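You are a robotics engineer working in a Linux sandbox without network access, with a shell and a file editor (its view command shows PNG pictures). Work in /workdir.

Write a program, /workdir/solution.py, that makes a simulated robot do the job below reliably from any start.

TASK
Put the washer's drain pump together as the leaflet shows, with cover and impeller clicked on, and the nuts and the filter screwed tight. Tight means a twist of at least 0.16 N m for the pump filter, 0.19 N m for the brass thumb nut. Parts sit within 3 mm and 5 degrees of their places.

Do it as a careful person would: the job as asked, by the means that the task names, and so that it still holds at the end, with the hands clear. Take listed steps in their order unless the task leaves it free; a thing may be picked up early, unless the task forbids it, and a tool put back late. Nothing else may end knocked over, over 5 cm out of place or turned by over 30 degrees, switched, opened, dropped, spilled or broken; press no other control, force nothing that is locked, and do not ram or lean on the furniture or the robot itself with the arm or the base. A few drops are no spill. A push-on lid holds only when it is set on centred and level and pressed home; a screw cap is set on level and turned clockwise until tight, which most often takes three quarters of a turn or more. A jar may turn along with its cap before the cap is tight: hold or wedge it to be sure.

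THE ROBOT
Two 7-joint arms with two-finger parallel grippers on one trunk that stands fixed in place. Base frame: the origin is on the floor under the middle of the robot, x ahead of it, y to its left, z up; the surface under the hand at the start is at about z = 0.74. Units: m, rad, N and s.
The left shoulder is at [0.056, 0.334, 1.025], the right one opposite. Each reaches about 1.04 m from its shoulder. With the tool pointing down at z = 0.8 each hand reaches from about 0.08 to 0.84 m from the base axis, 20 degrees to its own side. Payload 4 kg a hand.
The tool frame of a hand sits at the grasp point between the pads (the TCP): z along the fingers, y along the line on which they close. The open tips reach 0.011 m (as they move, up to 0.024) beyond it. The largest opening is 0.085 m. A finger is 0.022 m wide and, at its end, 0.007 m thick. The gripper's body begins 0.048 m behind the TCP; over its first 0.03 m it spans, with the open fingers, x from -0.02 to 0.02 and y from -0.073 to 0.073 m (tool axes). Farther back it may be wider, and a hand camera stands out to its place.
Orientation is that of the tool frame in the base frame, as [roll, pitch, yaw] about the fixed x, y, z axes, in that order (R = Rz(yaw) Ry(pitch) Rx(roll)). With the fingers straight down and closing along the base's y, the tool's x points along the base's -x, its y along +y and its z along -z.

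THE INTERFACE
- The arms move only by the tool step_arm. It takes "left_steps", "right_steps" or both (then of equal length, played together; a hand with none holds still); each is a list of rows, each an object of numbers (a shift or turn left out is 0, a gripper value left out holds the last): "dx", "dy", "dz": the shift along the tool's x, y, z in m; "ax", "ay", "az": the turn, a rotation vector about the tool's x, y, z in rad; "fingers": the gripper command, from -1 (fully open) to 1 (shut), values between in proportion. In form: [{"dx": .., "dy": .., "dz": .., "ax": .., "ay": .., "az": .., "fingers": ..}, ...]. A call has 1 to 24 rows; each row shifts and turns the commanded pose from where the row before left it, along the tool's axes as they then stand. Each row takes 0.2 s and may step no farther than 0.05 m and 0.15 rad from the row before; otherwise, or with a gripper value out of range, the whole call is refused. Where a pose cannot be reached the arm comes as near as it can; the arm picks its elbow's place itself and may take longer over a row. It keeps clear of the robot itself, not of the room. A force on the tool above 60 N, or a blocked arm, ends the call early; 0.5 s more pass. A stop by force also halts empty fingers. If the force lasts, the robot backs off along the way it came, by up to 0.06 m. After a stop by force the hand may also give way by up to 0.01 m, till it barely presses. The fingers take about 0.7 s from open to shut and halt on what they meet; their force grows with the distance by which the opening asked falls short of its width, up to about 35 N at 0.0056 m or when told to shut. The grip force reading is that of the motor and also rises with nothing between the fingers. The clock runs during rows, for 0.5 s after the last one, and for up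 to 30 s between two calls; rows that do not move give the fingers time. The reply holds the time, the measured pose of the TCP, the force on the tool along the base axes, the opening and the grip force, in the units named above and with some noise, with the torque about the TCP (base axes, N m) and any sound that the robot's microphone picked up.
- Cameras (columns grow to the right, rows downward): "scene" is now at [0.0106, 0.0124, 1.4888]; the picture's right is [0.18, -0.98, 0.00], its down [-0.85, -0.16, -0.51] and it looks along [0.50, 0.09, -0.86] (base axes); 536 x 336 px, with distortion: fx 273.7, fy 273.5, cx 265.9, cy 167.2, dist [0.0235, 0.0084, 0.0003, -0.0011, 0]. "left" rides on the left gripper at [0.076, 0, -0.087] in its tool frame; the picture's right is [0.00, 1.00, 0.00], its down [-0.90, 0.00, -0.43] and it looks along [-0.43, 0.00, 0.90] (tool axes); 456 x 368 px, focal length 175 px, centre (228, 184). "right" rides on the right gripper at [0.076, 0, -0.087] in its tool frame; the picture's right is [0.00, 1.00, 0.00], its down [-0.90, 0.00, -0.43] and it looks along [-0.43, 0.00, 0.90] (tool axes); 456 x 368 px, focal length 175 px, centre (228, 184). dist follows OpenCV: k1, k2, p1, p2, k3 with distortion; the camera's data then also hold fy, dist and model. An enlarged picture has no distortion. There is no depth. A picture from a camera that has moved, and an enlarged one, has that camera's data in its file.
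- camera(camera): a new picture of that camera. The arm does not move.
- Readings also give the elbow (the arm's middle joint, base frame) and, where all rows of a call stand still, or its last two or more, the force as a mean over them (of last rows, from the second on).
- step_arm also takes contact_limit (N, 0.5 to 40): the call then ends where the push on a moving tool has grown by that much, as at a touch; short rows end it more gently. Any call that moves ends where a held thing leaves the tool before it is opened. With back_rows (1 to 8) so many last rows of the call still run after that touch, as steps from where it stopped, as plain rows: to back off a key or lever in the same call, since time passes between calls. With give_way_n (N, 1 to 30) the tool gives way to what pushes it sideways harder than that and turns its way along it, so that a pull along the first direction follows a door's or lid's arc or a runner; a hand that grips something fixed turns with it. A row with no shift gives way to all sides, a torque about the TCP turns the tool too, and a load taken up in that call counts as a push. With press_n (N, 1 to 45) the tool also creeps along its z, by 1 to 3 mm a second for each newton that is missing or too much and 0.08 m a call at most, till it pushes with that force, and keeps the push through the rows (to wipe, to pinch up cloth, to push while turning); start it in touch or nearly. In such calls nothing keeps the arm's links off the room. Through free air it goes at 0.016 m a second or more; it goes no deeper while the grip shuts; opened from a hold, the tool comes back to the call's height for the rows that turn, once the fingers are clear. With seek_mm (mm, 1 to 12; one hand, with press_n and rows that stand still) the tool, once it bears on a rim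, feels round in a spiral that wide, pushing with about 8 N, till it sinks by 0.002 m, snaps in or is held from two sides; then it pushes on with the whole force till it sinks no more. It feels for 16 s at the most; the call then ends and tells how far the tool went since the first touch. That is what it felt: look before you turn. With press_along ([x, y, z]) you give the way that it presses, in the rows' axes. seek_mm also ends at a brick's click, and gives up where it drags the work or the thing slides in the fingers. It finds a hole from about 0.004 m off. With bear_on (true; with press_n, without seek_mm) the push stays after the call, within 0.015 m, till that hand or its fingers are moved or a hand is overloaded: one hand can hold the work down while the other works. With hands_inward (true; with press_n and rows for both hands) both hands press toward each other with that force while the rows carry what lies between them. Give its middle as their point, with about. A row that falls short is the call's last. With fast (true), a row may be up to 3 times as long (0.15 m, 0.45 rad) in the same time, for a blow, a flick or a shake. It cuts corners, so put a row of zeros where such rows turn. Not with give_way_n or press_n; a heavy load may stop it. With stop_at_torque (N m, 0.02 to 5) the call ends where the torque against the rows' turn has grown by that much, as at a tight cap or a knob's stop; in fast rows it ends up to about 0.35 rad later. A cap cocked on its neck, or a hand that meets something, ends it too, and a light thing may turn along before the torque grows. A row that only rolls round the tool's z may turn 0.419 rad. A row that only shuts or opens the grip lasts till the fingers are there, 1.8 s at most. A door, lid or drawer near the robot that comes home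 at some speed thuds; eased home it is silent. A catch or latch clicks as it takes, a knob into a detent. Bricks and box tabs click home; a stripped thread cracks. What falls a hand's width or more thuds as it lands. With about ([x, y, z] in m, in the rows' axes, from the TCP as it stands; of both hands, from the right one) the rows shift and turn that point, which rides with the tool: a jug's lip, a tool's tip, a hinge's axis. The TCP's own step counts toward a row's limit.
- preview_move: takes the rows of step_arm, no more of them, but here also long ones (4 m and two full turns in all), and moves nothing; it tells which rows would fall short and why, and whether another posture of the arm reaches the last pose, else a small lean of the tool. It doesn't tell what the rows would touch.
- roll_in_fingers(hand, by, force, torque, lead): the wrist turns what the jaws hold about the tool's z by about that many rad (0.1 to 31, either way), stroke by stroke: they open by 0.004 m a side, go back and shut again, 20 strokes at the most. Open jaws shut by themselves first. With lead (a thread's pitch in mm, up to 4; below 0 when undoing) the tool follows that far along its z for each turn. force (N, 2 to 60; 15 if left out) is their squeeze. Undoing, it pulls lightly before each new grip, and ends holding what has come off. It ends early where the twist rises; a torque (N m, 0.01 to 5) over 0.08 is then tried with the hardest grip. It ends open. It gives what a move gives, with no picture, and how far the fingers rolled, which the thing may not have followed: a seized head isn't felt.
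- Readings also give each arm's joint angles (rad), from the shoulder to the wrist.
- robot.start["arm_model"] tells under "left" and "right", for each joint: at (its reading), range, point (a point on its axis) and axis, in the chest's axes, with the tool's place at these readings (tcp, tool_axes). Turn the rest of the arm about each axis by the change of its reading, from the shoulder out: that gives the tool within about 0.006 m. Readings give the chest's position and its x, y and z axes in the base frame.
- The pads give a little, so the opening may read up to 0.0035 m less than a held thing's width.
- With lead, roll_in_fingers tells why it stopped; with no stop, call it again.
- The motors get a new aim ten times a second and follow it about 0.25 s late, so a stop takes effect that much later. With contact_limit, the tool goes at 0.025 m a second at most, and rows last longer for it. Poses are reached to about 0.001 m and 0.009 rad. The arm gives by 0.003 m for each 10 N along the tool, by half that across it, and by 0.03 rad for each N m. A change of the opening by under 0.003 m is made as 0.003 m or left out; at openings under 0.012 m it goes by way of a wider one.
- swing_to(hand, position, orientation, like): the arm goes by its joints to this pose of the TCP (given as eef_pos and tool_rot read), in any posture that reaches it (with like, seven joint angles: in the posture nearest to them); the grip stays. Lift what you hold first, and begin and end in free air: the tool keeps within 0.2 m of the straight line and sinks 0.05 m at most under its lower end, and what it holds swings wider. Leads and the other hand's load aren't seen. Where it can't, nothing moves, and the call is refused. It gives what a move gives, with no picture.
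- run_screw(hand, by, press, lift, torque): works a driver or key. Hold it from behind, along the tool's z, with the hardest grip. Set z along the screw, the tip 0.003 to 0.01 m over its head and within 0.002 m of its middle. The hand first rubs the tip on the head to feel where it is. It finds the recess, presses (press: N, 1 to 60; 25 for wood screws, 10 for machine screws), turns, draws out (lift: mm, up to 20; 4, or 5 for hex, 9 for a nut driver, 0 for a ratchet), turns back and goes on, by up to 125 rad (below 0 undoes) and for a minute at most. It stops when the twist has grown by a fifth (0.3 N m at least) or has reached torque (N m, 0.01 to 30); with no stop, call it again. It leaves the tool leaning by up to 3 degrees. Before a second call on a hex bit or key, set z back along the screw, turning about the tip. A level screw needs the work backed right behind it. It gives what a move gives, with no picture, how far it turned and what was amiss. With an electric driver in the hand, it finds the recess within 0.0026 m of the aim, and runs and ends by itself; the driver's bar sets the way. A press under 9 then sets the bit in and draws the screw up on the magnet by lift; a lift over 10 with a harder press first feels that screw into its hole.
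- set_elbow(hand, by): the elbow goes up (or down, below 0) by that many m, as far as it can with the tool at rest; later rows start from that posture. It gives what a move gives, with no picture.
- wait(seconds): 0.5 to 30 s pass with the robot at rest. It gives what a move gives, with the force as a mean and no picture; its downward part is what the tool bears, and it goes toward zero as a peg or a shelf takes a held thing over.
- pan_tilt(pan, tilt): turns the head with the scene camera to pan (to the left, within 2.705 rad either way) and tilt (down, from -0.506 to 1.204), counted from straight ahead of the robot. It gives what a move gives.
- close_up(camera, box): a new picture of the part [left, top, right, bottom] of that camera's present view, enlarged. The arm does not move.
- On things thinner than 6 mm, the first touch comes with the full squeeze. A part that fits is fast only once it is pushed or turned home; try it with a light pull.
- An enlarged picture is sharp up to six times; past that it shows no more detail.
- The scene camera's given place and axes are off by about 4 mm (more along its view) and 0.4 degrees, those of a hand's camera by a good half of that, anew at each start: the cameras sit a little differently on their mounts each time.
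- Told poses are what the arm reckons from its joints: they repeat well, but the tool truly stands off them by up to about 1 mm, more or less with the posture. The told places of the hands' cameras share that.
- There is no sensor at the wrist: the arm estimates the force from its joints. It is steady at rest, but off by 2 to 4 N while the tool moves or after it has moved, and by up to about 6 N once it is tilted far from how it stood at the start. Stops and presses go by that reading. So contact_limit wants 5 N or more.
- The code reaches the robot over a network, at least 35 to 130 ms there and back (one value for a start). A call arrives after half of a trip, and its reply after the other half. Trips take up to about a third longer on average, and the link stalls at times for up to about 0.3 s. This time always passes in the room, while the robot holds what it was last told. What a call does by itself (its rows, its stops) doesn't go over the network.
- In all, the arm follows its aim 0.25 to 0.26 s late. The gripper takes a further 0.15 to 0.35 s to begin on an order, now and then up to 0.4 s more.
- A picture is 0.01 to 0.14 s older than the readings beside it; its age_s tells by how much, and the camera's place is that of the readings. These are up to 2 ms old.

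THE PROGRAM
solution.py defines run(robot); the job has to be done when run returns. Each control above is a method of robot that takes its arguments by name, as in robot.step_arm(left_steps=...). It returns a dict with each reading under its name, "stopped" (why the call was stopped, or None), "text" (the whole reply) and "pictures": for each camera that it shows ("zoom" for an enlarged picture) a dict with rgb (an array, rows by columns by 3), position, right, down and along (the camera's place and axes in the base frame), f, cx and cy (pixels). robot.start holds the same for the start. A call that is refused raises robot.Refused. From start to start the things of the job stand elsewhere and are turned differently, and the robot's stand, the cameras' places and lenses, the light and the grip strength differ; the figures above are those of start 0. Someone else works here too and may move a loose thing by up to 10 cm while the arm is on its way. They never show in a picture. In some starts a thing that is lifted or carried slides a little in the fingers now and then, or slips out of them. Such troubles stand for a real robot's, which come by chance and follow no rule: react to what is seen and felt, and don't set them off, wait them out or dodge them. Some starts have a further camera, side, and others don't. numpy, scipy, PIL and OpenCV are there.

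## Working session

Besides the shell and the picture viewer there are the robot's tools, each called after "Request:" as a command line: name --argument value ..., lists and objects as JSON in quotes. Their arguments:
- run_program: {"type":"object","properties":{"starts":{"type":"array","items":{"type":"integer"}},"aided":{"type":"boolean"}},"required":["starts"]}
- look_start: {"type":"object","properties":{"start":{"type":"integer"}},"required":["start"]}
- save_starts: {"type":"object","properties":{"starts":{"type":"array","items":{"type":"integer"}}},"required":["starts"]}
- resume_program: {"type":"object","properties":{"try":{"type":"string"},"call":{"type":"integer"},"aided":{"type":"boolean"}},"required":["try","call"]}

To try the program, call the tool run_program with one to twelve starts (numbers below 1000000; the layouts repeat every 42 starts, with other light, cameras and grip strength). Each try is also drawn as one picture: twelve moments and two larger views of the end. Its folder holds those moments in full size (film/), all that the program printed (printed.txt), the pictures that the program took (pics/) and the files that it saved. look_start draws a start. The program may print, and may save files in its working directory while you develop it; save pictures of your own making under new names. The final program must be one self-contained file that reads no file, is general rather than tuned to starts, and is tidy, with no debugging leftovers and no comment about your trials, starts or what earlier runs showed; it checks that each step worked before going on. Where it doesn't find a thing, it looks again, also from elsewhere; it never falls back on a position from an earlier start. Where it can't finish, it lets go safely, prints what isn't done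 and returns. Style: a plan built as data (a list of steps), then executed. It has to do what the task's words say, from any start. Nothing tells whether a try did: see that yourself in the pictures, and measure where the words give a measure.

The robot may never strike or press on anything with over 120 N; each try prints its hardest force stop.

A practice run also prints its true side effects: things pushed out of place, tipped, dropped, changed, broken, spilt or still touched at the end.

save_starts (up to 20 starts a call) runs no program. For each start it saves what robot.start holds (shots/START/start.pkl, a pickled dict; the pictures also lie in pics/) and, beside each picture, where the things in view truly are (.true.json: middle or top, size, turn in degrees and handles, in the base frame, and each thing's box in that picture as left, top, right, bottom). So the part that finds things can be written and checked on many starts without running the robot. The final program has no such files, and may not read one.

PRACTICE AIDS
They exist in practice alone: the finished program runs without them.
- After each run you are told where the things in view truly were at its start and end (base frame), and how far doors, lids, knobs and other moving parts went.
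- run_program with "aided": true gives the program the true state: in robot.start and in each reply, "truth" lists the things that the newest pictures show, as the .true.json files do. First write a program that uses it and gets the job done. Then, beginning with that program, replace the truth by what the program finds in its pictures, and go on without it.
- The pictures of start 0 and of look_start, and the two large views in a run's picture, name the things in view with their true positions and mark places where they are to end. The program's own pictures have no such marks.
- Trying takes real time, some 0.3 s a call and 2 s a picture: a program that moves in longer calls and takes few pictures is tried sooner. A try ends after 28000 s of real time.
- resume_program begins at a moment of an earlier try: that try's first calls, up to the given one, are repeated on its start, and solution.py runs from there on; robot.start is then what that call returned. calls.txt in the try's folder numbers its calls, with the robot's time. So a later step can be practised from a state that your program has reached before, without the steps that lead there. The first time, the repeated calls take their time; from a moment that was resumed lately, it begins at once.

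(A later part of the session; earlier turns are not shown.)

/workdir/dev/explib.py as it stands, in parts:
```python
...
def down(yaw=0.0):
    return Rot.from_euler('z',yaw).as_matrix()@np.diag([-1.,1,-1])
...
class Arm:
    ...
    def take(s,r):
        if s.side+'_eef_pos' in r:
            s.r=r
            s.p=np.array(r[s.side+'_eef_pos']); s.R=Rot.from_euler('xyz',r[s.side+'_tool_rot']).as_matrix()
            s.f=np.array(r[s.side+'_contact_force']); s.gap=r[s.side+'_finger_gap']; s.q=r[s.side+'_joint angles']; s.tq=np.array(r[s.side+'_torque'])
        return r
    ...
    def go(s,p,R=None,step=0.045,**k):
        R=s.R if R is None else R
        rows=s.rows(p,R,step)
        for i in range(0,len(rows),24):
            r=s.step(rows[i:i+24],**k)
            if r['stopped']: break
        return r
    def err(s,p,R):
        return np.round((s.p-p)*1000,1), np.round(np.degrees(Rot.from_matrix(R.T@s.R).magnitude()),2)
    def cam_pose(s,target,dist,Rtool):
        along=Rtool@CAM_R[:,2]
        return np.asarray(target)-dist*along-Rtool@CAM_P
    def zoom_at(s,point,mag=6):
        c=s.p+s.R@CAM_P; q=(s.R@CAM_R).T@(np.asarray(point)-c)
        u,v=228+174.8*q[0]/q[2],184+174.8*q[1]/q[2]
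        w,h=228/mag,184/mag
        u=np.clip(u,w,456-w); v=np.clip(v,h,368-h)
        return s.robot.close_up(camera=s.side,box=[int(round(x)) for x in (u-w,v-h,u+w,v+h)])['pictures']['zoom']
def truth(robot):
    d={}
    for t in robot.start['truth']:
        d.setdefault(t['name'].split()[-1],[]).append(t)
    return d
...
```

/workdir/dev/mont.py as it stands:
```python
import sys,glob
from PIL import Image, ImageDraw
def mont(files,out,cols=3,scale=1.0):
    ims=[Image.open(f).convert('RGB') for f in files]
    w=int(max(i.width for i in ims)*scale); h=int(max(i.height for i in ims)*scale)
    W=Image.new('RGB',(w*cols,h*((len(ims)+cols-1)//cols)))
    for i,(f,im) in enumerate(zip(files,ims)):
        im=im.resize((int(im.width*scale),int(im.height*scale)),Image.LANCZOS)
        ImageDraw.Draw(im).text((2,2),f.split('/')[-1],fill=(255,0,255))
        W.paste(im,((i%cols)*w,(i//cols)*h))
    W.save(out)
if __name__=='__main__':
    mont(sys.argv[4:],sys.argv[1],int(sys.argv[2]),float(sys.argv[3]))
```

Request:
run_program --starts '[0]'

```text
start 0: the program ran to its end; ended at 86 s after 76 calls; force stops 0; side effects: none; picture: runs/005_start0/film.png
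truly, at the start (base frame, m): magnet rotor middle [0.456, 0.262, 0.767], turned -42.0 degrees; shaft guide middle [0.395, 0.022, 0.748], turned 156.0 degrees; seal ring middle [0.727, 0.061, 0.744], turned 28.0 degrees; pump housing middle [0.661, -0.126, 0.776], turned -109.0 degrees; coil cover middle [0.415, -0.09, 0.751], turned -98.0 degrees; impeller middle [0.526, 0.276, 0.748], turned -65.0 degrees; pump filter middle [0.34, -0.18, 0.766], turned -39.0 degrees; brass thumb nut middle [0.537, 0.154, 0.747], turned -53.0 degrees; brass thumb nut middle [0.445, 0.081, 0.747], turned -172.0 degrees
truly, at the end (base frame, m): magnet rotor middle [0.456, 0.262, 0.767], turned -42.0 degrees; shaft guide middle [0.395, 0.022, 0.748], turned 156.0 degrees; seal ring middle [0.727, 0.061, 0.744], turned 28.0 degrees; pump housing middle [0.661, -0.126, 0.776], turned -109.0 degrees; coil cover middle [0.415, -0.09, 0.751], turned -98.0 degrees; impeller middle [0.526, 0.276, 0.748], turned -65.0 degrees; pump filter middle [0.34, -0.18, 0.766], turned -39.0 degrees; brass thumb nut middle [0.537, 0.154, 0.747], turned -53.0 degrees; brass thumb nut middle [0.445, 0.081, 0.747], turned -172.0 degrees; drain pump leaflet middle [0.894, -0.051, 0.873], turned -92.0 degrees
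=[-1.2  0.2  0.9] tq=[ 0.03 -0.06  0.03] gap=0.0 gf=28.7 
wall 51.73273825645447
(array([ 0.6, -0.7, -0.1]), np.float64(0.35))
   (array([ 0.4, -0.8, -0.6]), np.float64(0.41)) [-0.5  0.3  0.1]
(array([0. , 0.1, 0.6]), np.float64(0.15))
   (array([0.2, 0.2, 0.4]), np.float64(0.05)) [-0.6 -0.1 -0.1]
(array([0.2, 0.2, 0.5]), np.float64(0.12))
   (array([0.2, 0.2, 0.5]), np.float64(0.12)) [-0.7 -0.2 -0.3]
(array([-0.8,  0.1, -0.5]), np.float64(0.12))
   (array([-0.8,  0.1, -0.4]), np.float64(0.12)) [-0.3  0.1 -0.2]
(array([-0.8,  0.1, -0.4]), np.float64(0.12)) [-0.5  0.   0.1]
(array([-0.8,  0.1, -0.4]), np.float64(0.12)) [-0.3  0.1 -0.1]
(array([-0.8,  0.1, -0.4]), np.float64(0.12)) [-0.3 -0.1  0. ]
(array([-1. ,  1.2, -0.8]), np.float64(0.12)) [-0.5 -0.3  0.3]
(array([-1. ,  1.1, -0.7]), np.float64(0.12)) [-0.4 -0.5  0.3]
(array([-1. ,  1.1, -0.7]), np.float64(0.12)) [-0.2 -0.6  0.3]
(array([-1. ,  1.1, -0.7]), np.float64(0.12)) [-0.4 -0.5  0.3]
(array([-1. ,  1.1, -0.7]), np.float64(0.12)) [-0.3 -0.5  0.3]
(array([-1. ,  1.1, -0.7]), np.float64(0.12)) [-0.4 -0.5  0.4]
(array([-1. ,  0.1, -0.5]), np.float64(0.12)) [-1.   0.2  0.5]
(array([-1. ,  0.1, -0.5]), np.float64(0.12)) [-1.1  0.2  0.7]
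(array([-1. ,  0.1, -0.5]), np.float64(0.12)) [-1.   0.3  0.6]
right hand would fall short: row 1 (row 1: joint 6, 7 at its end (1 is at the shoulder); short by 0.001 m and 0.436 rad; another posture of the arm reaches the last pose)
{'stopped': None, 'text': 'every row is in reach', 'every row is in reach': '', 'pictures': {}}
wall 72.32132124900818
 t=76.3 p=[ 500.7   98.4 1071. ] rpy=[-179.9   64.5   89.9] f=[ 1.1 -0.7  2.8] tq=[ 0.47  0.01 -0.3 ] gap=0.0851 gf=0.1 
[-0.244, 0.496, -0.194, 1.744, -1.091, 1.309, -0.962]
 t=78.1 p=[ 501.6 -120.9 1000.6] rpy=[-179.7   -0.2   89.9] f=[-1.4 -0.8  0. ] tq=[ 0.07 -0.22  0.07] gap=0.0851 gf=0.0 right joints allow a turn about the tool's z of: [4.363, -2.793]
 t=79.7 p=[ 501.6 -120.9 1000.6] rpy=[-179.7   -0.2   89.9] f=[-1.4 -0.8 -0.1] tq=[ 0.08 -0.2   0.05] gap=0.0553 gf=0.0 right joints allow a turn about the tool's z of: [4.363, -2.793]
 t=81.3 p=[ 501.6 -120.9 1000.6] rpy=[-179.7   -0.2   89.9] f=[-1.3 -0.6 -0.3] tq=[ 0.04 -0.2   0.05] gap=0.0252 gf=0.1 right joints allow a turn about the tool's z of: [4.363, -2.793]
 t=82.7 p=[ 501.6 -120.9 1000.6] rpy=[-179.7   -0.2   89.9] f=[-1.5 -0.7 -0.1] tq=[ 0.08 -0.21  0.06] gap=0.0 gf=26.0 right joints allow a turn about the tool's z of: [4.363, -2.793]
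wall 104.88014698028564
```

```bash
cd /workdir; grep -E "touch|above" runs/005_start0/printed.txt | cut -c1-170; python3 dev/mont.py /tmp/m.png 4 0.85 runs/005_start0/pics/*zoom.png
```

```text
 above t=5.8 p=[ 450.  -420.4  772.1] rpy=[179.9  -0.2 179.9] f=[-0.5 -0.5  0.5] tq=[ 0.09 -0.06  0.07] gap=0.0851 gf=0.1 
 touch t=10.0 p=[ 450.  -420.1  750.9] rpy=[179.9  -0.2 179.9] f=[-0.1  0.3  1.8] tq=[-0.03  0.    0.14] gap=0.0851 gf=0.4 
 above t=14.3 p=[ 449.6 -420.3  771.4] rpy=[ 1.800e+02 -1.000e-01 -1.796e+02] f=[-0.1 -0.3  0.6] tq=[ 0.   -0.01  0.  ] gap=0.0644 gf=0.0 
 touch t=17.7 p=[ 449.9 -420.   757.8] rpy=[ 1.800e+02 -1.000e-01 -1.796e+02] f=[-1.1  0.5  1.1] tq=[-0.11 -0.18  0.16] gap=0.0644 gf=0.3 
 above t=21.5 p=[ 449.9 -420.   772.3] rpy=[-1.800e+02 -1.000e-01  1.799e+02] f=[-0.2 -0.3 -0.1] tq=[0.14 0.09 0.1 ] gap=0.0423 gf=0.1 
 touch t=24.5 p=[ 450.6 -420.2  762.1] rpy=[-1.800e+02 -1.000e-01  1.799e+02] f=[-0.7  0.2  1.2] tq=[-0.01 -0.08 -0.03] gap=0.042 gf=0.0 
 above t=28.4 p=[ 450.  -419.6  772.1] rpy=[179.8  -0.2 179.9] f=[-0.4  0.6  1.2] tq=[-0.14 -0.03  0.05] gap=0.0252 gf=0.1 
 touch t=31.3 p=[ 450.2 -419.4  763.9] rpy=[179.8  -0.2 179.9] f=[0.  0.1 0.6] tq=[0.02 0.01 0.06] gap=0.0252 gf=0.0 
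 above t=35.1 p=[ 449.7 -420.5  771.9] rpy=[ 179.9   -0.2 -180. ] f=[-0.1 -0.2  2. ] tq=[0.07 0.02 0.05] gap=0.0084 gf=0.1 
 touch t=38.2 p=[ 450.3 -420.4  764.2] rpy=[ 179.9   -0.2 -180. ] f=[-0.4  0.6  1.5] tq=[ 0.01 -0.1   0.06] gap=0.0084 gf=0.0 
 above t=42.1 p=[ 450.3 -420.2  771.9] rpy=[ 1.800e+02  1.000e-01 -1.799e+02] f=[-1.7 -0.2  0.2] tq=[-0.03 -0.13  0.14] gap=0.0 gf=27.8 
 touch t=44.9 p=[ 450.3 -420.5  763.8] rpy=[ 1.800e+02  1.000e-01 -1.799e+02] f=[-1.2  0.2  0.9] tq=[ 0.03 -0.06  0.03] gap=0.0 gf=28.7 
```

View /tmp/m.png

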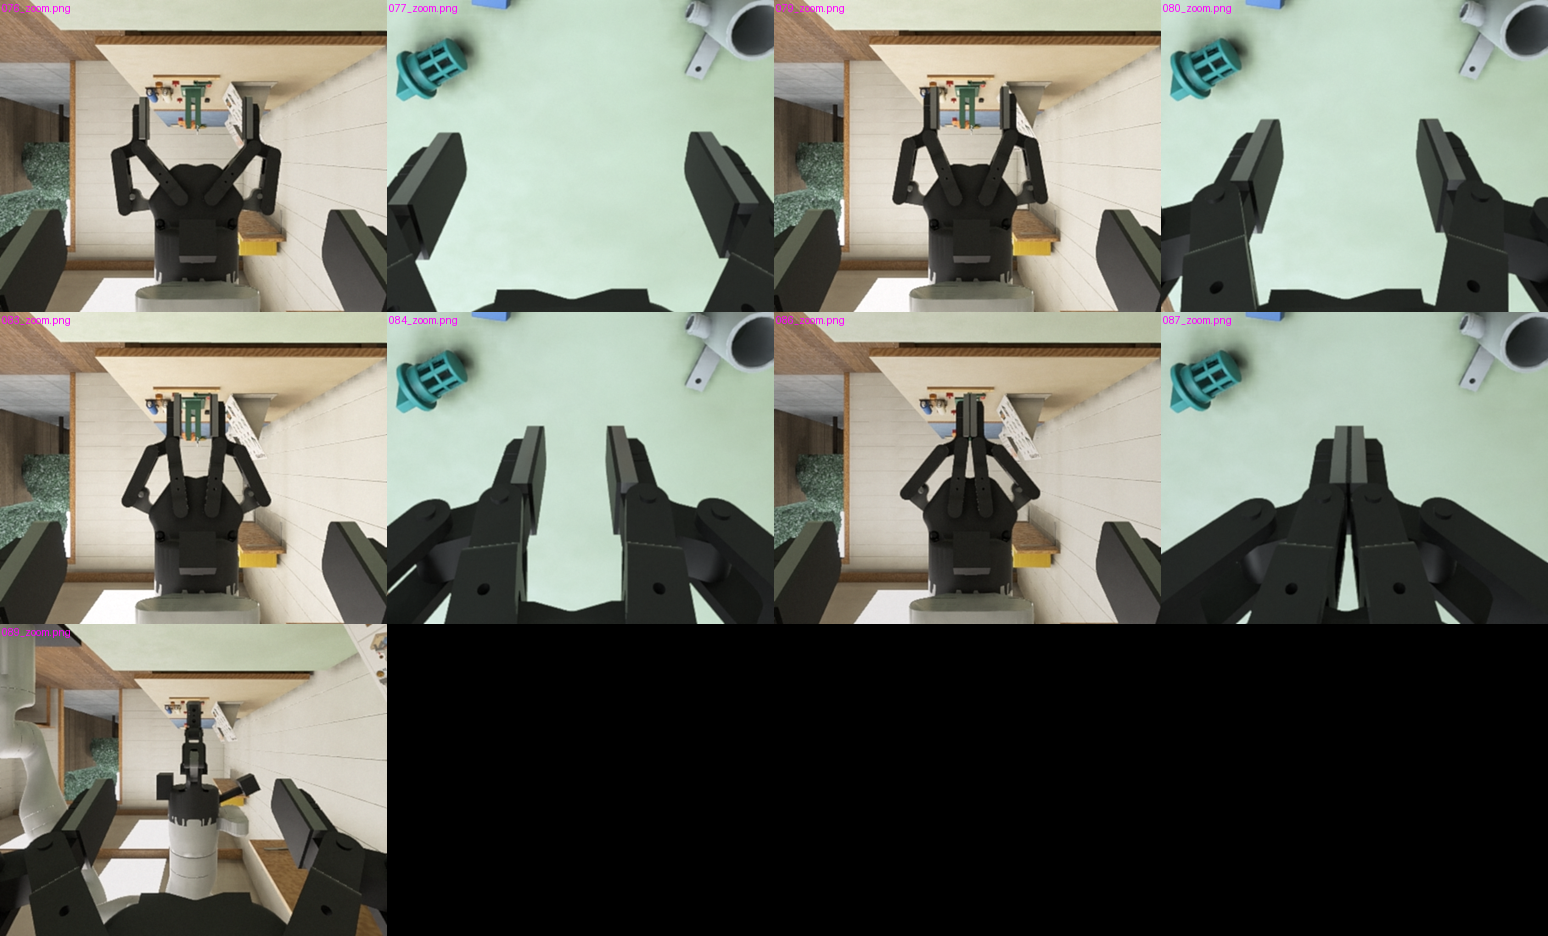

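```bash
cd /workdir; cat > dev/e4.py <<'EOF'
def run(robot):
    L=Arm(robot,'left'); R=Arm(robot,'right')
    T=truth(robot)
    R.go([0.35,-0.5,1.05],down(0))
    def look(A,c,dist,pitch,yaw,shots,tag):
        Rl=Rot.from_euler('z',yaw).as_matrix()@Rot.from_euler('y',pitch).as_matrix()@down(0)
        p=A.cam_pose(c,dist,Rl)
        if A.p[2]<0.97: A.go([*A.p[:2],0.98])
        try:
            A.take(robot.swing_to(hand=A.side,position=[p[0],p[1],max(p[2],0.98)],orientation=list(Rot.from_matrix(Rl).as_euler('xyz')),like=A.q))
        except robot.Refused as e:
            print(tag,'refused',e); return
        A.go(p,Rl); A.take(robot.wait(seconds=0.5)); print(tag,A.err(p,Rl),np.round(p,3),A.q)
        for k,(pt,mag) in enumerate(shots):
            pic=A.zoom_at(pt,mag)
            pickle.dump(dict(pic=pic,r={k:v for k,v in A.r.items() if k!='pictures'},side=A.side),open(f'v_{tag}_{k}.pkl','wb'))
    b=np.array([0.612,0.018,0.79]); s=np.array([0,0.068,0.02]); co=b+[-0.055,0,-0.02]
    for sg in (1,-1):
        pic=L.zoom_at(L.p+L.R@[0,sg*0.045,0],5)
        pickle.dump(dict(pic=pic,r={k:v for k,v in L.r.items() if k!='pictures'},side='left'),open(f'v_fing_{sg}.pkl','wb'))
    look(L,b+[-0.02,0,0],0.24,0.445,0,[(b+[-0.02,0,0],2.5),(b,6),(b+s,6),(b-s,6),(co,6),(T['ring'][0]['centre'],6)],'top')
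    look(L,b+[-0.02,0,0],0.22,0.0,0,[(b+[-0.02,0,0],2.5),(b,6),(b+s,6),(b-s,6),(co,6)],'def')
    look(L,b,0.25,-0.95,0,[(b,3),(b,6),(b+s*0.9,6),(b-s*0.9,6)],'front')
    look(L,b,0.27,-0.9,-1.3,[(b+[-0.02,0,0],3),(b,6),(co,6),(T['ring'][0]['centre'],6)],'side')
    look(L,b,0.22,0.0,1.57,[(b,2.5),(b,6),(T['ring'][0]['centre'],6)],'y90')
    L.go([*L.p[:2],1.0]); L.go([0.35,0.45,1.05],down(0))
    c=np.array(T['housing'][0]['centre'])
    look(R,c,0.24,0.445,0,[(c,3),(c,6)],'htop')
    look(R,c,0.25,-0.7,0,[(c,3)],'hfront')
    look(R,c,0.25,-0.7,1.2,[(c,4)],'hside')
    c=np.array(T['filter'][0]['centre'])
    look(R,c,0.2,0.445,0,[(c,4.5)],'ftop')
    look(R,c,0.2,0.0,-1.57,[(c,4.5)],'fa')
    look(R,c,0.2,-0.3,-3.14,[(c,4.5)],'fb')
    look(R,c,0.2,-0.3,1.2,[(c,4.5)],'fc')
EOF
cat dev/explib.py dev/e4.py > solution.py
```

```text
(no output)
```

Request:
run_program --starts '[0]' --aided true

```text
start 0: the program ran to its end; ended at 102 s after 67 calls; force stops 0; side effects: none; picture: runs/006_start0/film.png
truly, at the start (base frame, m): magnet rotor middle [0.456, 0.262, 0.767], turned -42.0 degrees; shaft guide middle [0.395, 0.022, 0.748], turned 156.0 degrees; seal ring middle [0.727, 0.061, 0.744], turned 28.0 degrees; pump housing middle [0.661, -0.126, 0.776], turned -109.0 degrees; coil cover middle [0.415, -0.09, 0.751], turned -98.0 degrees; impeller middle [0.526, 0.276, 0.748], turned -65.0 degrees; pump filter middle [0.34, -0.18, 0.766], turned -39.0 degrees; brass thumb nut middle [0.537, 0.154, 0.747], turned -53.0 degrees; brass thumb nut middle [0.445, 0.081, 0.747], turned -172.0 degrees
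truly, at the end (base frame, m): magnet rotor middle [0.456, 0.262, 0.767], turned -42.0 degrees; shaft guide middle [0.395, 0.022, 0.748], turned 156.0 degrees; seal ring middle [0.727, 0.061, 0.744], turned 28.0 degrees; pump housing middle [0.661, -0.126, 0.776], turned -109.0 degrees; coil cover middle [0.415, -0.09, 0.751], turned -98.0 degrees; impeller middle [0.526, 0.276, 0.748], turned -65.0 degrees; pump filter middle [0.34, -0.18, 0.766], turned -39.0 degrees; brass thumb nut middle [0.537, 0.154, 0.747], turned -53.0 degrees; brass thumb nut middle [0.445, 0.081, 0.747], turned -172.0 degrees
top refused it found no way there; nothing moved
def (array([0. , 1.2, 0.4]), np.float64(0.03)) [0.573 0.018 0.902] [0.126, 1.054, -1.121, 1.08, 0.904, 1.47, 2.091]
front (array([-0.6, -0.3,  0.1]), np.float64(0.53)) [0.481 0.018 0.845] [1.157, 0.749, 0.117, 2.176, 1.92, 0.782, 0.209]
side (array([ 0.6, -0.5, -0.2]), np.float64(0.22)) [0.572 0.16  0.856] [-0.284, 0.805, -0.211, 1.833, 1.948, -0.813, 2.44]
y90 (array([-0.2,  0.6, -0.7]), np.float64(0.09)) [ 0.612 -0.001  0.902] [0.529, 0.927, -0.023, 0.859, 0.019, 1.356, 1.025]
htop refused it found no way there; nothing moved
hfront (array([-0.6,  0.5,  0.3]), np.float64(0.06)) [ 0.547 -0.126  0.862] [0.037, 0.738, -0.836, 2.135, 1.873, 0.906, 0.927]
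hside (array([-0.4,  0.3, -0.9]), np.float64(0.07)) [ 0.62  -0.232  0.862] [-0.405, 0.787, -0.363, 1.66, 2.438, -0.693, 1.904]
ftop (array([-0.9, -0.5, -0.1]), np.float64(0.2)) [ 0.371 -0.18   0.855] [1.038, 1.019, 1.306, 1.768, 2.327, -1.623, 0.532]
fa (array([0.2, 0.6, 0.4]), np.float64(0.32)) [ 0.34  -0.17   0.859] [1.449, 1.173, 1.854, 2.206, 2.051, -1.548, -0.764]
fb (array([-0.1, -0.2, -0.1]), np.float64(0.33)) [ 0.377 -0.18   0.852] [1.147, 1.079, 1.492, 1.869, 2.211, -1.599, -2.503]
fc (array([-0.3,  0.5, -0.4]), np.float64(0.2)) [ 0.326 -0.215  0.852] [0.567, 0.262, 0.532, 2.473, -0.948, 0.504, -1.138]
```

```bash
cd /workdir; ls runs/006_start0 | tr '\n' ' '; cat > /tmp/a.py <<'EOF'
import pickle,glob,sys,os
sys.path.insert(0,'dev')
from PIL import Image
from mont import mont
os.makedirs('/tmp/v',exist_ok=True)
for f in glob.glob('runs/006_start0/**/v_*.pkl',recursive=True):
    Image.fromarray(pickle.load(open(f,'rb'))['pic']['rgb']).save('/tmp/v/'+os.path.basename(f)[2:-4]+'.png')
mont(['/tmp/v/%s.png'%n for n in 'def_0 def_1 def_2 def_4 front_0 front_1 front_2 side_0 side_1 side_2 side_3 y90_0'.split()],'/tmp/m.png',4,0.9)
mont(['/tmp/v/%s.png'%n for n in 'fing_1 y90_2 hfront_0 hside_0 ftop_0 fa_0 fb_0 fc_0'.split()],'/tmp/m2.png',4,0.9)
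EOF
python3 /tmp/a.py
```

```text
calls.txt film film.png pics printed.txt solution.py v_def_0.pkl v_def_1.pkl v_def_2.pkl v_def_3.pkl v_def_4.pkl v_fa_0.pkl v_fb_0.pkl v_fc_0.pkl v_fing_-1.pkl v_fing_1.pkl v_front_0.pkl v_front_1.pkl v_front_2.pkl v_front_3.pkl v_ftop_0.pkl v_hfront_0.pkl v_hside_0.pkl v_side_0.pkl v_side_1.pkl v_side_2.pkl v_side_3.pkl v_y90_0.pkl v_y90_1.pkl v_y90_2.pkl 
```

View /tmp/m.png

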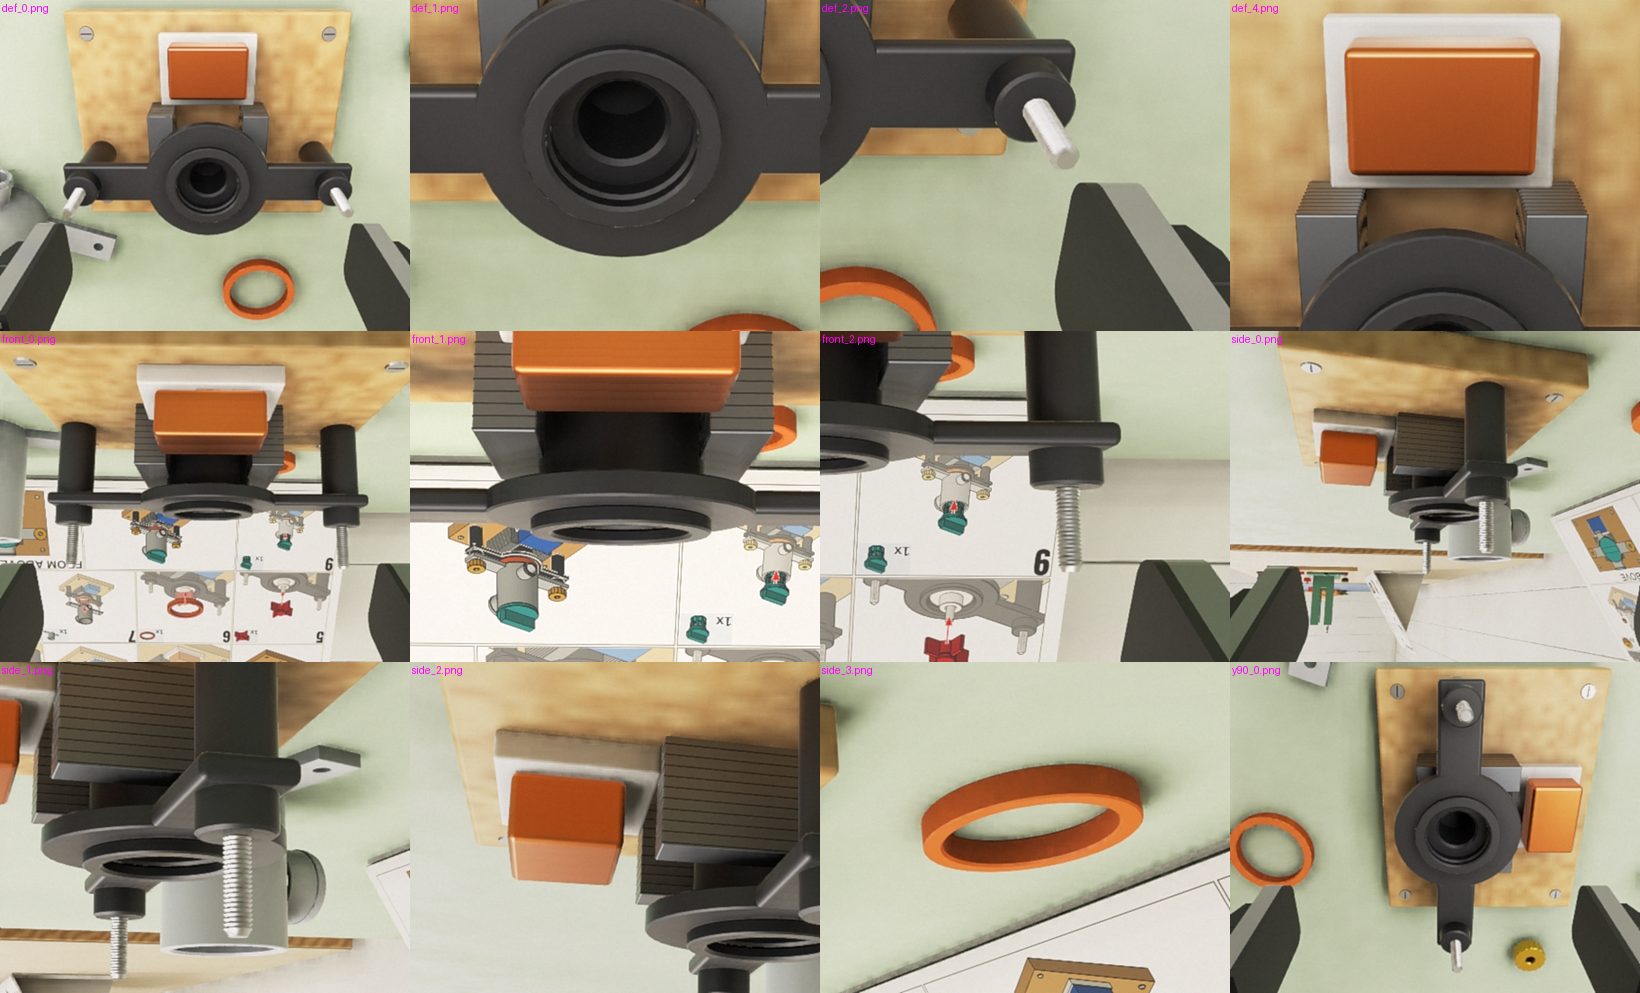

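View /tmp/m2.png

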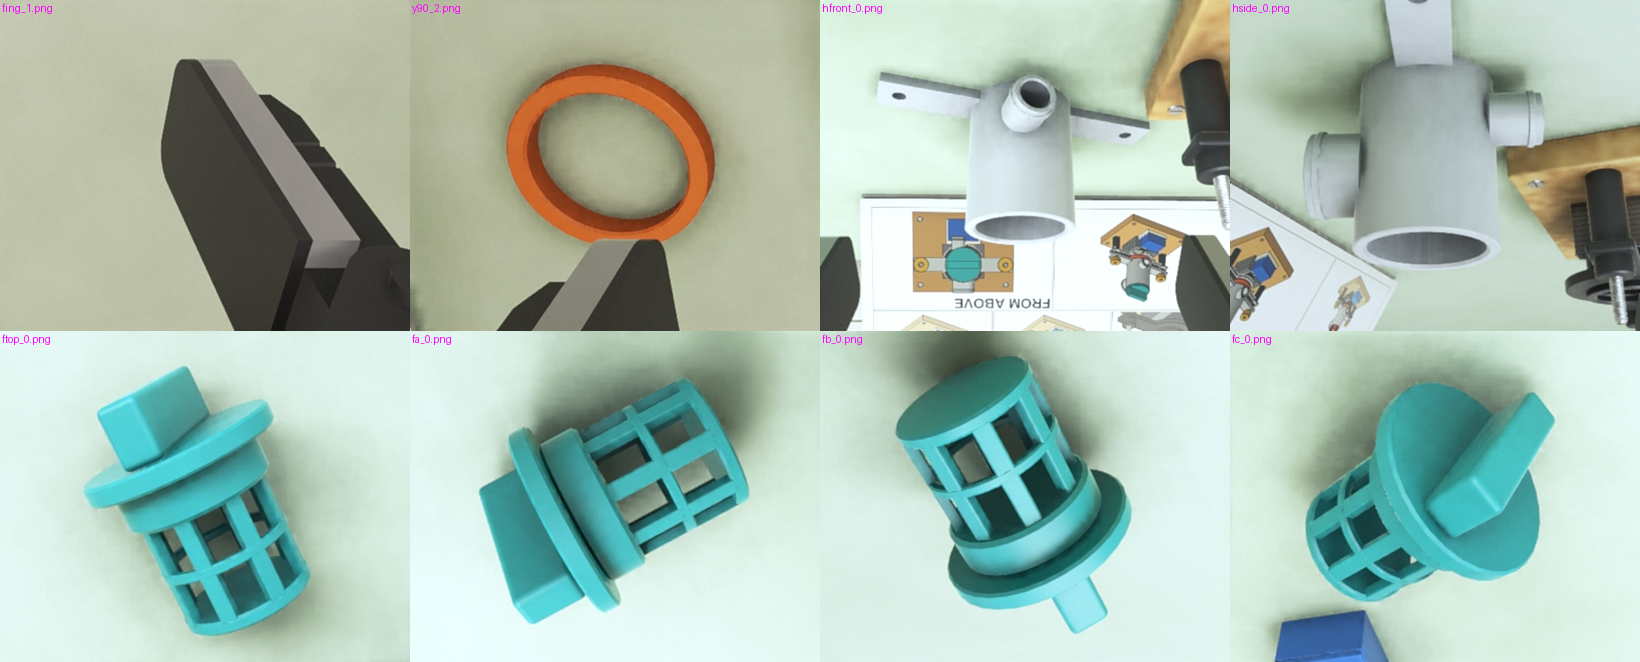

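```bash
cd /workdir; cat > dev/vis.py <<'EOF'
import cv2
import numpy as np
from scipy.spatial.transform import Rotation

X, Y, Z = np.eye(3)


def unit(v):
    v = np.asarray(v, float)
    return v / np.maximum(np.linalg.norm(v, axis=-1, keepdims=True), 1e-12)


def frame(position=(0, 0, 0), turn=(0, 0, 0)):
    """A 4 x 4 pose from a position and a rotation vector or matrix."""
    pose = np.eye(4)
    turn = np.asarray(turn, float)
    pose[:3, :3] = turn if turn.ndim == 2 else Rotation.from_rotvec(turn).as_matrix()
    pose[:3, 3] = position
    return pose


def inv(pose):
    return frame(-pose[:3, :3].T @ pose[:3, 3], pose[:3, :3].T)


def carry(pose, points):
    return np.asarray(points, float) @ pose[:3, :3].T + pose[:3, 3]


def rotvec(pose):
    return Rotation.from_matrix(pose[:3, :3]).as_rotvec()


def slab(start, way, low, high):
    way = np.where(np.abs(way) < 1e-9, 1e-9, way)
    a, b = (low - start) / way, (high - start) / way
    return np.minimum(a, b), np.maximum(a, b)


class Box:
    def __init__(self, x, y, z, bevel=0.0, at=None):
        self.low, self.high = np.array([x, y, z], float).T
        self.bevel, self.at = bevel, np.eye(4) if at is None else at

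    def edges(self, eye, pitch):
        """Points of the edges, each with its tangent and the normals of its two faces."""
        low, high = self.low + self.bevel, self.high - self.bevel
        for i in range(3):
            j, k = (i + 1) % 3, (i + 2) % 3
            count = max(1, int((high[i] - low[i]) / pitch + 0.31))
            for sj in (-1, 1):
                for sk in (-1, 1):
                    points = np.zeros((count, 3))
                    points[:, i] = low[i] + (np.arange(count) + 0.5) / count * (high[i] - low[i])
                    points[:, j] = high[j] if sj > 0 else low[j]
                    points[:, k] = high[k] if sk > 0 else low[k]
                    yield points, np.eye(3)[i], sj * np.eye(3)[j], sk * np.eye(3)[k]

    def depth(self, start, way):
        """The length that each ray runs inside the solid."""
        skin = 0.15 + 0.35 * self.bevel
        near, far = slab(start, way, self.low + skin, self.high - skin)
        return far.min(1) - np.maximum(near.max(1), 0)

    def distance(self, points):
        out = np.maximum(self.low - points, points - self.high)
        return np.linalg.norm(np.maximum(out, 0), axis=1) + np.minimum(out.max(1), 0)


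class Tube:
    def __init__(self, radius, z, bevel=0.0, bore=0.0, at=None):
        self.radius, self.z, self.bore = radius, z, bore
        self.bevel, self.at = bevel, np.eye(4) if at is None else at

    def edges(self, eye, pitch):
        low, high = self.z[0] + self.bevel, self.z[1] - self.bevel
        for radius, side in ((self.radius - self.bevel, 1), (self.bore + self.bevel, -1))[:2 if self.bore else 1]:
            count = max(16, int(2 * np.pi * radius / pitch + 0.31))
            angle = np.arange(count) * 2 * np.pi / count
            out = np.column_stack([np.cos(angle), np.sin(angle), 0 * angle])
            for height, face in ((low, -Z), (high, Z)):
                yield radius * out + height * Z, np.cross(Z, out), side * out, face
        count = max(1, int((high - low) / pitch + 0.31))
        heights = low + (np.arange(count) + 0.5) / count * (high - low)
        spread = np.arccos(min(1.0, self.radius / max(np.hypot(*eye[:2]), 1e-6)))
        for side in (-1, 1):
            angle = np.arctan2(eye[1], eye[0]) + side * spread
            out = np.array([np.cos(angle), np.sin(angle), 0])
            across = np.cross(Z, out) * 0.01
            yield (self.radius - self.bevel) * out + heights[:, None] * Z, Z, out + across, out - across

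    def depth(self, start, way):
        skin = 0.15 + 0.35 * self.bevel
        a = np.maximum((way[:, :2] ** 2).sum(1), 1e-12)
        middle = -(start[:, :2] * way[:, :2]).sum(1) / a
        miss = (start[:, :2] ** 2).sum(1) - a * middle ** 2
        near, far = slab(start[:, 2], way[:, 2], self.z[0] + skin, self.z[1] - skin)

        def within(radius):
            half = np.sqrt(np.maximum(radius ** 2 - miss, 0) / a)
            return np.maximum(np.minimum(far, middle + half) - np.maximum(np.maximum(near, 0), middle - half), 0)
        return within(self.radius - skin) - (within(self.bore + skin) if self.bore else 0)

    def distance(self, points):
        out = np.column_stack([np.hypot(points[:, 0], points[:, 1]) - self.radius,
                               np.maximum(self.z[0] - points[:, 2], points[:, 2] - self.z[1])])
        return np.linalg.norm(np.maximum(out, 0), axis=1) + np.minimum(out.max(1), 0)


def outline(solids, eye, pitch):
    """Edge points seen from eye, their tangents, and their kinds: 0 turned away, 1 crease, 2 contour."""
    found = []
    for solid in solids:
        local = carry(inv(solid.at), eye)
        rows = [np.broadcast_arrays(*edge) for edge in solid.edges(local, pitch)]
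        points, tangents, one, two = (np.concatenate(column) for column in zip(*rows))
        sight = unit(local - points - solid.bevel * unit(one + two))
        a, b = (one * sight).sum(1, keepdims=True), (two * sight).sum(1, keepdims=True)
        contour = a * b < 0
        points = points + solid.bevel * unit(np.where(contour, np.abs(b) * one + np.abs(a) * two, one + two))
        found.append((carry(solid.at, points), tangents @ solid.at[:3, :3].T,
                      np.where(contour, 2, a > 0).ravel()))
    return [np.concatenate(column) for column in zip(*found)]


def hidden(points, eye, bodies):
    """Which points are covered by the bodies, given as (solids, pose)."""
    covered = np.zeros(len(points), bool)
    way = unit(eye - points)
    for solids, pose in bodies:
        for solid in solids:
            back = inv(pose @ solid.at)
            covered |= solid.depth(carry(back, points), way @ back[:3, :3].T) > 0.01
    return covered


class View:
    """A picture with the pose of its camera."""

    def __init__(self, picture, correction=np.eye(4)):
        axes = np.column_stack([picture[name] for name in ("right", "down", "along")])
        self.told = frame(1000 * np.asarray(picture["position"]), Rotation.from_matrix(axes).as_matrix())
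        self.pose = self.told @ correction
        self.f, self.centre = picture["f"], np.array([picture["cx"], picture["cy"]]) - 0.5
        self.rgb = np.asarray(picture["rgb"], np.float32)
        self.size = np.array(self.rgb.shape[1::-1])
        self.soft = cv2.GaussianBlur(16 * np.sqrt(self.rgb + 6), (0, 0), 0.8)

    @property
    def eye(self):
        return self.pose[:3, 3]

    def project(self, points):
        local = (np.asarray(points) - self.eye) @ self.pose[:3, :3]
        return self.f * local[..., :2] / np.maximum(local[..., 2:], 1) + self.centre

    def on_level(self, pixels, height):
        """Where the rays through the pixels meet a level plane."""
        flat = (np.asarray(pixels, float) - self.centre) / self.f
        way = np.concatenate([flat, np.ones_like(flat[..., :1])], -1) @ self.pose[:3, :3].T
        return self.eye + way * (height - self.eye[2]) / np.minimum(way[..., 2:], -1e-3)

    def shows(self, pixels, margin=3):
        return ((pixels > margin) & (pixels < self.size - 1 - margin)).all(-1)

    def sample(self, image, pixels):
        pixels = pixels.astype(np.float32)
        return cv2.remap(image, pixels[..., 0], pixels[..., 1], cv2.INTER_LINEAR, borderMode=cv2.BORDER_REPLICATE)

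    def normals(self, points, tangents):
        along = unit(self.project(points + 0.1 * tangents) - self.project(points))
        return np.column_stack([-along[:, 1], along[:, 0]])

    def steps(self, pixels, normals, reach):
        """The colour steps within reach along each normal: their offsets and strengths (0 to 1)."""
        offsets = np.arange(-reach - 2, reach + 3)
        along = np.column_stack([normals[:, 1], -normals[:, 0]])
        lines = pixels[:, None] + offsets[:, None] * normals[:, None]
        colour = sum(self.sample(self.soft, lines + shift * along[:, None]) for shift in (-1.5, 0, 1.5)) / 3
        slope = np.linalg.norm(colour[:, 2:] - colour[:, :-2], axis=2) / 2
        before, here, after = slope[:, :-2], slope[:, 1:-1], slope[:, 2:]
        peak = (here > before) & (here >= after) & self.shows(lines[:, 2:-2], 1)
        where = offsets[2:-2] + np.where(peak, (after - before) / np.maximum(4 * here - 2 * before - 2 * after, 1e-6), 0)
        return where, peak * here ** 2 / (here ** 2 + 6.0 ** 2)
EOF
cat > dev/meas.py <<'EOF'
import sys,pickle,json,glob
sys.path.insert(0,'/workdir/dev')
from vis import *
from PIL import Image
from scipy.optimize import least_squares
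def lv(n,run='006_start0'):
    return View(pickle.load(open(f'/workdir/runs/{run}/v_{n}.pkl','rb'))['pic'])
def lp(path):
    d=json.load(open(path.replace('.png','.json'))); d['rgb']=np.array(Image.open(path).convert('RGB')); return View(d)
def tri(obs):
    A=[];b=[]
    for v,uv in obs:
        d=unit(v.pose[:3,:3]@np.r_[(np.array(uv)-v.centre)/v.f,1]); P=np.eye(3)-np.outer(d,d); A.append(P); b.append(P@v.eye)
    return np.linalg.lstsq(np.vstack(A),np.concatenate(b),rcond=None)[0]
def overlay(v,bodies,others=(),scale=2,pitch=1.5):
    im=cv2.resize(v.rgb.astype(np.uint8),None,fx=scale,fy=scale,interpolation=cv2.INTER_CUBIC)
    for solids,pose in bodies:
        P,T,K=outline(solids,carry(inv(pose),v.eye),pitch); P=carry(pose,P)
        ok=(K>0)&~hidden(P,v.eye,list(bodies)+list(others))
        for (u,w),k in zip((v.project(P[ok])+0.5)*scale-0.5,K[ok]):
            if abs(u)<5000 and abs(w)<5000: cv2.circle(im,(int(round(u)),int(round(w))),1,(255,0,255) if k==2 else (0,90,255),-1)
    return im
def sheet(ims,out='/tmp/m.png',cols=3,scale=1):
    h=max(i.shape[0] for i in ims); w=max(i.shape[1] for i in ims)
    W=np.zeros((h*((len(ims)+cols-1)//cols),w*cols,3),np.uint8)
    for i,im in enumerate(ims): W[(i//cols)*h:(i//cols)*h+im.shape[0],(i%cols)*w:(i%cols)*w+im.shape[1]]=im
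    if scale!=1: W=cv2.resize(W,None,fx=scale,fy=scale,interpolation=cv2.INTER_AREA)
    Image.fromarray(W).save(out)
def fitdims(make,dims,groups,poses,sig=(8,5,3,2,1.3,1,1),free=None,pitch=1.5,prior=3.0,tsig=None,crease=0.25):
    """groups: list of lists of views sharing a pose. each group has its own 6-dof pose"""
    names=list(dims if free is None else free); d0=np.array([dims[n] for n in names],float)
    x=np.r_[d0,np.zeros(6*len(groups))]; nd=len(names)
    tsig=np.array([5,5,5,0.01,0.01,0.2]) if tsig is None else np.array(tsig)
    def state(x):
        D=dict(dims); D.update(zip(names,x[:nd])); 
        return make(**D),[p@frame(x[nd+6*i:nd+6*i+3],x[nd+6*i+3:nd+6*i+6]) for i,p in enumerate(poses)]
    def pts(S,pose,v):
        P,T,K=outline(S,carry(inv(pose),v.eye),pitch); return carry(pose,P),T@pose[:3,:3].T,K
    for s in sig:
      for rep in range(2):
        S,PS=state(x); obs=[]
        for gi,g in enumerate(groups):
            for v in g:
                P,T,K=pts(S,PS[gi],v); uv=v.project(P)
                ok=(K>0)&~hidden(P,v.eye,[(S,PS[gi])]+getattr(v,'others',[]))&v.shows(uv)
                if not ok.any(): continue
                n=v.normals(P[ok],T[ok]); o,st=v.steps(uv[ok],n,int(3*s)+1)
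                w=st*np.exp(-0.5*(o/s)**2); tot=w.sum(1)
                tgt=(w*o).sum(1)/np.maximum(tot,1e-9); wt=tot/(tot+0.15)*np.where(K[ok]==2,1,crease)
                obs.append((gi,v,ok,n,(uv[ok]*n).sum(1)+tgt,np.sqrt(wt)/s))
        def res(x):
            S,PS=state(x); r=[]
            for gi,v,ok,n,t,w in obs:
                P=pts(S,PS[gi],v)[0]
                if len(P)!=len(ok): return None
                r.append(((v.project(P[ok])*n).sum(1)-t)*w)
            return np.concatenate(r+[(x[:nd]-d0)/prior,(x[nd:].reshape(-1,6)/tsig).ravel()])
        r0=res(x); J=[]
        for i in range(len(x)):
            e=np.zeros(len(x)); e[i]=1e-4; r=res(x+e)
            if r is None: e[i]=-1e-4; r=res(x+e)
            J.append((r-r0)/e[i])
        J=np.array(J).T; x=x-np.linalg.lstsq(J,r0,rcond=None)[0]
    sd=np.sqrt(np.diag(np.linalg.inv(J.T@J)))
    print('rms',round(float(np.sqrt((r0**2).mean())),3),', '.join(f'{n}={v:.2f}({s:.2f})' for n,v,s in zip(names,x,sd)))
    S,PS=state(x); D=dict(dims); D.update(zip(names,x[:nd]))
    return S,PS,D
EOF
cat > /tmp/a.py <<'EOF'
import sys; sys.path.insert(0,'dev')
from meas import *
np.set_printoptions(precision=1,suppress=True)
names='def_0 def_1 def_2 def_4 front_0 front_1 front_2 side_0 side_1 side_2 side_3 y90_0'.split()
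V=[lv(n) for n in names]
def T(tag,*pts):
    print(tag,tri([(V[(y//331)*4+x//410],((x%410)/0.9,(y%331)/0.9)) for x,y in pts])-[612,18,740])
T('stud L top',(349,212),(1066,157),(1070,570),(238,934),(1466,712))
T('stud R top',(68,213),(72,566),(119,975),(1457,967))
T('stud L foot',(1036,106),(1068,487),(237,838))
T('bridge corner',(1073,44),(1119,438),(204,775),(1484,681))
T('boss centre',(622,141),(621,526),(1453,833))
T('coil FL',(1538,53),(739,369),(512,838),(1581,783))
T('coil BL',(1534,173),(623,848),(1534,783))
T('coil BR',(1350,173),(1529,851))
T('plate FL',(1559,18),(284,379),(496,752),(1581,770))
T('board FL',(348,12),(1610,670),(1279,345))
T('board BL',(1005,152),(1588,372),(1378,670))
T('board BR',(93,210),(1392,906))
T('stator FL',(1587,215),(773,431),(659,846))
T('screw FL',(329,34),(396,368),(1311,368),(1588,692))
T('screw BL',(1553,398),(1397,692))
print('flange',V[1].on_level([[(481-410)/.9,135/.9],[(765-410)/.9,135/.9],[(523-410)/.9,140/.9],[(721-410)/.9,140/.9]],805)-[612,18,740])
EOF
python3 /tmp/a.py
```

```text
stud L top [-15.7  34.1  87.9]
stud R top [-19.3 -35.8 109. ]
stud L foot [-11.7  70.   66.5]
bridge corner [-25.8  26.5  54.9]
boss centre [-9.7  2.  57.7]
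coil FL [-82.2   9.6  35.4]
coil BL [-54.4   3.3  31.6]
coil BR [-55.1  -6.9  74.9]
plate FL [-87.6  13.3  15.6]
board FL [-102.2    6.2   -2. ]
board BL [ 45.3  13.5 -11.1]
board BR [-10.9 -28.9 134.5]
stator FL [-45.9  35.3  43.2]
screw FL [-91.6  24.5  11.9]
screw BL [ 51.7 -49.4 -43.2]
flange [[-16.  -28.3  65. ]
 [-16.   34.1  65. ]
 [-14.7 -19.1  65. ]
 [-14.8  24.5  65. ]]
```

```bash
cd /workdir; cat > /tmp/a.py <<'EOF'
import sys; sys.path.insert(0,'dev')
from meas import *
np.set_printoptions(precision=1,suppress=True)
names='def_0 def_1 def_2 def_4 front_0 front_1 front_2 side_0 side_1 side_2 side_3 y90_0'.split()
V=[lv(n) for n in names]
def T(tag,*pts):
    print(tag,tri([(V[(y//331)*4+x//410],((x%410)/0.9,(y%331)/0.9)) for x,y in pts])-[601,21,740])
T('stud L top',(349,212),(1066,157),(1070,570),(238,934),(1457,967))
T('stud R top',(68,213),(72,566),(119,975),(1466,712))
T('stud L foot',(1036,106),(1068,487),(237,838))
T('bridge corner',(1073,44),(1119,438),(204,775))
T('boss centre',(622,141),(621,526),(1453,833))
T('coil FL',(1538,53),(739,369),(512,838),(1578,851))
T('coil BL',(1534,173),(623,848),(1529,851))
T('coil FR',(1346,53),(1581,783))
T('plate FL',(1559,18),(284,379),(496,752))
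T('board FL',(348,12),(1279,345),(1574,906))
T('board BL',(1005,152),(1588,372),(1392,906))
T('board BR',(93,210),(1378,670))
T('stator FL',(1587,215),(773,431),(659,846))
T('screw FL',(329,34),(396,368),(1311,368),(1555,894))
T('screw BL',(1553,398),(1405,895))
print('flange',V[1].on_level([[(481-410)/.9,135/.9],[(765-410)/.9,135/.9],[(523-410)/.9,140/.9],[(721-410)/.9,140/.9]],797)-[601,21,740])
EOF
python3 /tmp/a.py
```

```text
stud L top [-0.6 66.9 86.4]
stud R top [ -0.1 -68.5  86.1]
stud L foot [-0.7 67.  66.5]
bridge corner [-10.8  77.   56. ]
boss centre [ 1.3 -1.  57.7]
coil FL [-71.1  19.2  40.8]
coil BL [-43.7  19.3  40.6]
coil FR [-70.3 -22.1  35.4]
plate FL [-74.4  26.2  21.2]
board FL [-86.3  77.5  14.2]
board BL [44.  81.4  9.3]
board BR [ 43.3 -80.7  12.5]
stator FL [-34.9  32.3  43.2]
screw FL [-73.7  67.4  15.7]
screw BL [32.9 67.2 15.8]
flange [[ -0.7 -32.6  57. ]
 [ -0.8  32.5  57. ]
 [  0.6 -23.   57. ]
 [  0.5  22.5  57. ]]
```

```bash
cd /workdir; cat > /tmp/b.py <<'EOF'
import sys; sys.path.insert(0,'dev')
from meas import *
np.set_printoptions(precision=2,suppress=True)
def make(bx0,bx1,by,bz,px0,px1,py,pz,cx0,cx1,cy,cz,sx0,sx1,sy0,sy1,sz,fr,fz0,fz1,br,bz1,bb,gx,gy,gz0,gz1,pr,Y,sr,sbz,tr,tz,wr,wz):
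    S=[Box((bx0,bx1),(-by,by),(0,bz),0.7),Box((px0,px1),(-py,py),(bz,pz),0.5),Box((cx0,cx1),(-cy,cy),(pz-2,cz),1.5),
       Tube(fr,(fz0,fz1),0.4,bb),Tube(br,(fz1-1,bz1),0.4,bb),Tube(20,(bz,wz),0,wr)]
    for s in (1,-1):
        at=frame((0,s*Y,0))
        S+=[Box((sx0,sx1),sorted((s*sy0,s*sy1)),(bz,sz),0.2),Box((-gx,gx),sorted((s*30,s*gy)),(gz0,gz1),1.0),Tube(pr,(bz,gz0+1),0,at=at),Tube(sr,(gz1-1,sbz),0.4,at=at),Tube(tr,(sbz-1,tz),0.7,at=at)]
    return S
D=dict(bx0=-87,bx1=45,by=80,bz=14,px0=-75,px1=-39,py=26,pz=21,cx0=-71.5,cx1=-42.5,cy=21.5,cz=40.5,sx0=-35,sx1=17,sy0=18,sy1=33,sz=43,fr=33,fz0=51,fz1=55.5,br=23,bz1=59,bb=17,gx=10,gy=78,gz0=51,gz1=56,pr=8.5,Y=68,sr=9,sbz=66,tr=2.8,tz=87,wr=11,wz=50)
G=[[lv(f'def_{i}') for i in range(5)],[lv(f'front_{i}') for i in range(4)],[lv(f'side_{i}') for i in range(3)],[lv(f'y90_{i}') for i in range(2)],[lp('runs/004_start0/pics/%s_zoom.png'%n) for n in('033','034')],[lp('runs/004_start0/pics/042_zoom.png')]]
P=[frame((601,20,740))]*len(G)
S,P,D=fitdims(make,D,G,P,free=[],sig=(12,8,5,3))
S,P,D=fitdims(make,D,G,P,sig=(6,4,3,2,1.3,1),prior=0.7)
for p in P: print(p[:3,3],np.degrees(rotvec(p)))
pickle.dump(D,open('/tmp/baseD.pkl','wb'))
sheet([overlay(G[g][i],[(S,P[g])]) for g,i in((0,0),(0,1),(1,0),(2,0),(2,1),(4,1))],scale=0.6)
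EOF
time python3 /tmp/b.py
```

```text
rms 0.403 
rms 0.476 bx0=-84.08(0.16), bx1=44.30(0.09), by=78.84(0.15), bz=16.08(0.08), px0=-73.40(0.14), px1=-36.87(0.07), py=26.83(0.05), pz=23.70(0.10), cx0=-69.23(0.13), cx1=-41.83(0.08), cy=20.63(0.04), cz=41.86(0.10), sx0=-33.70(0.07), sx1=17.02(0.12), sy0=18.97(0.04), sy1=32.77(0.06), sz=43.86(0.10), fr=33.59(0.06), fz0=52.07(0.11), fz1=57.82(0.12), br=22.37(0.04), bz1=61.15(0.13), bb=17.32(0.03), gx=10.54(0.02), gy=77.05(0.15), gz0=52.18(0.12), gz1=57.65(0.12), pr=8.59(0.02), Y=66.58(0.13), sr=8.79(0.02), sbz=66.53(0.14), tr=2.77(0.02), tz=87.21(0.17), wr=11.41(0.03), wz=52.23(0.14)
[598.22  20.47 742.46] [-0.16  0.19 -0.03]
[598.31  20.34 739.65] [ 0.05  0.22 -0.14]
[600.46  22.77 739.75] [ 0.18  0.11 -0.16]
[600.95  17.91 742.44] [-0.05 -0.26 -0.16]
[598.58  20.84 742.1 ] [-0.16  0.4   0.07]
[600.29  23.16 740.66] [ 0.31  0.08 -0.06]
real	1m41.338s
user	1m43.577s
sys	0m0.148s
```

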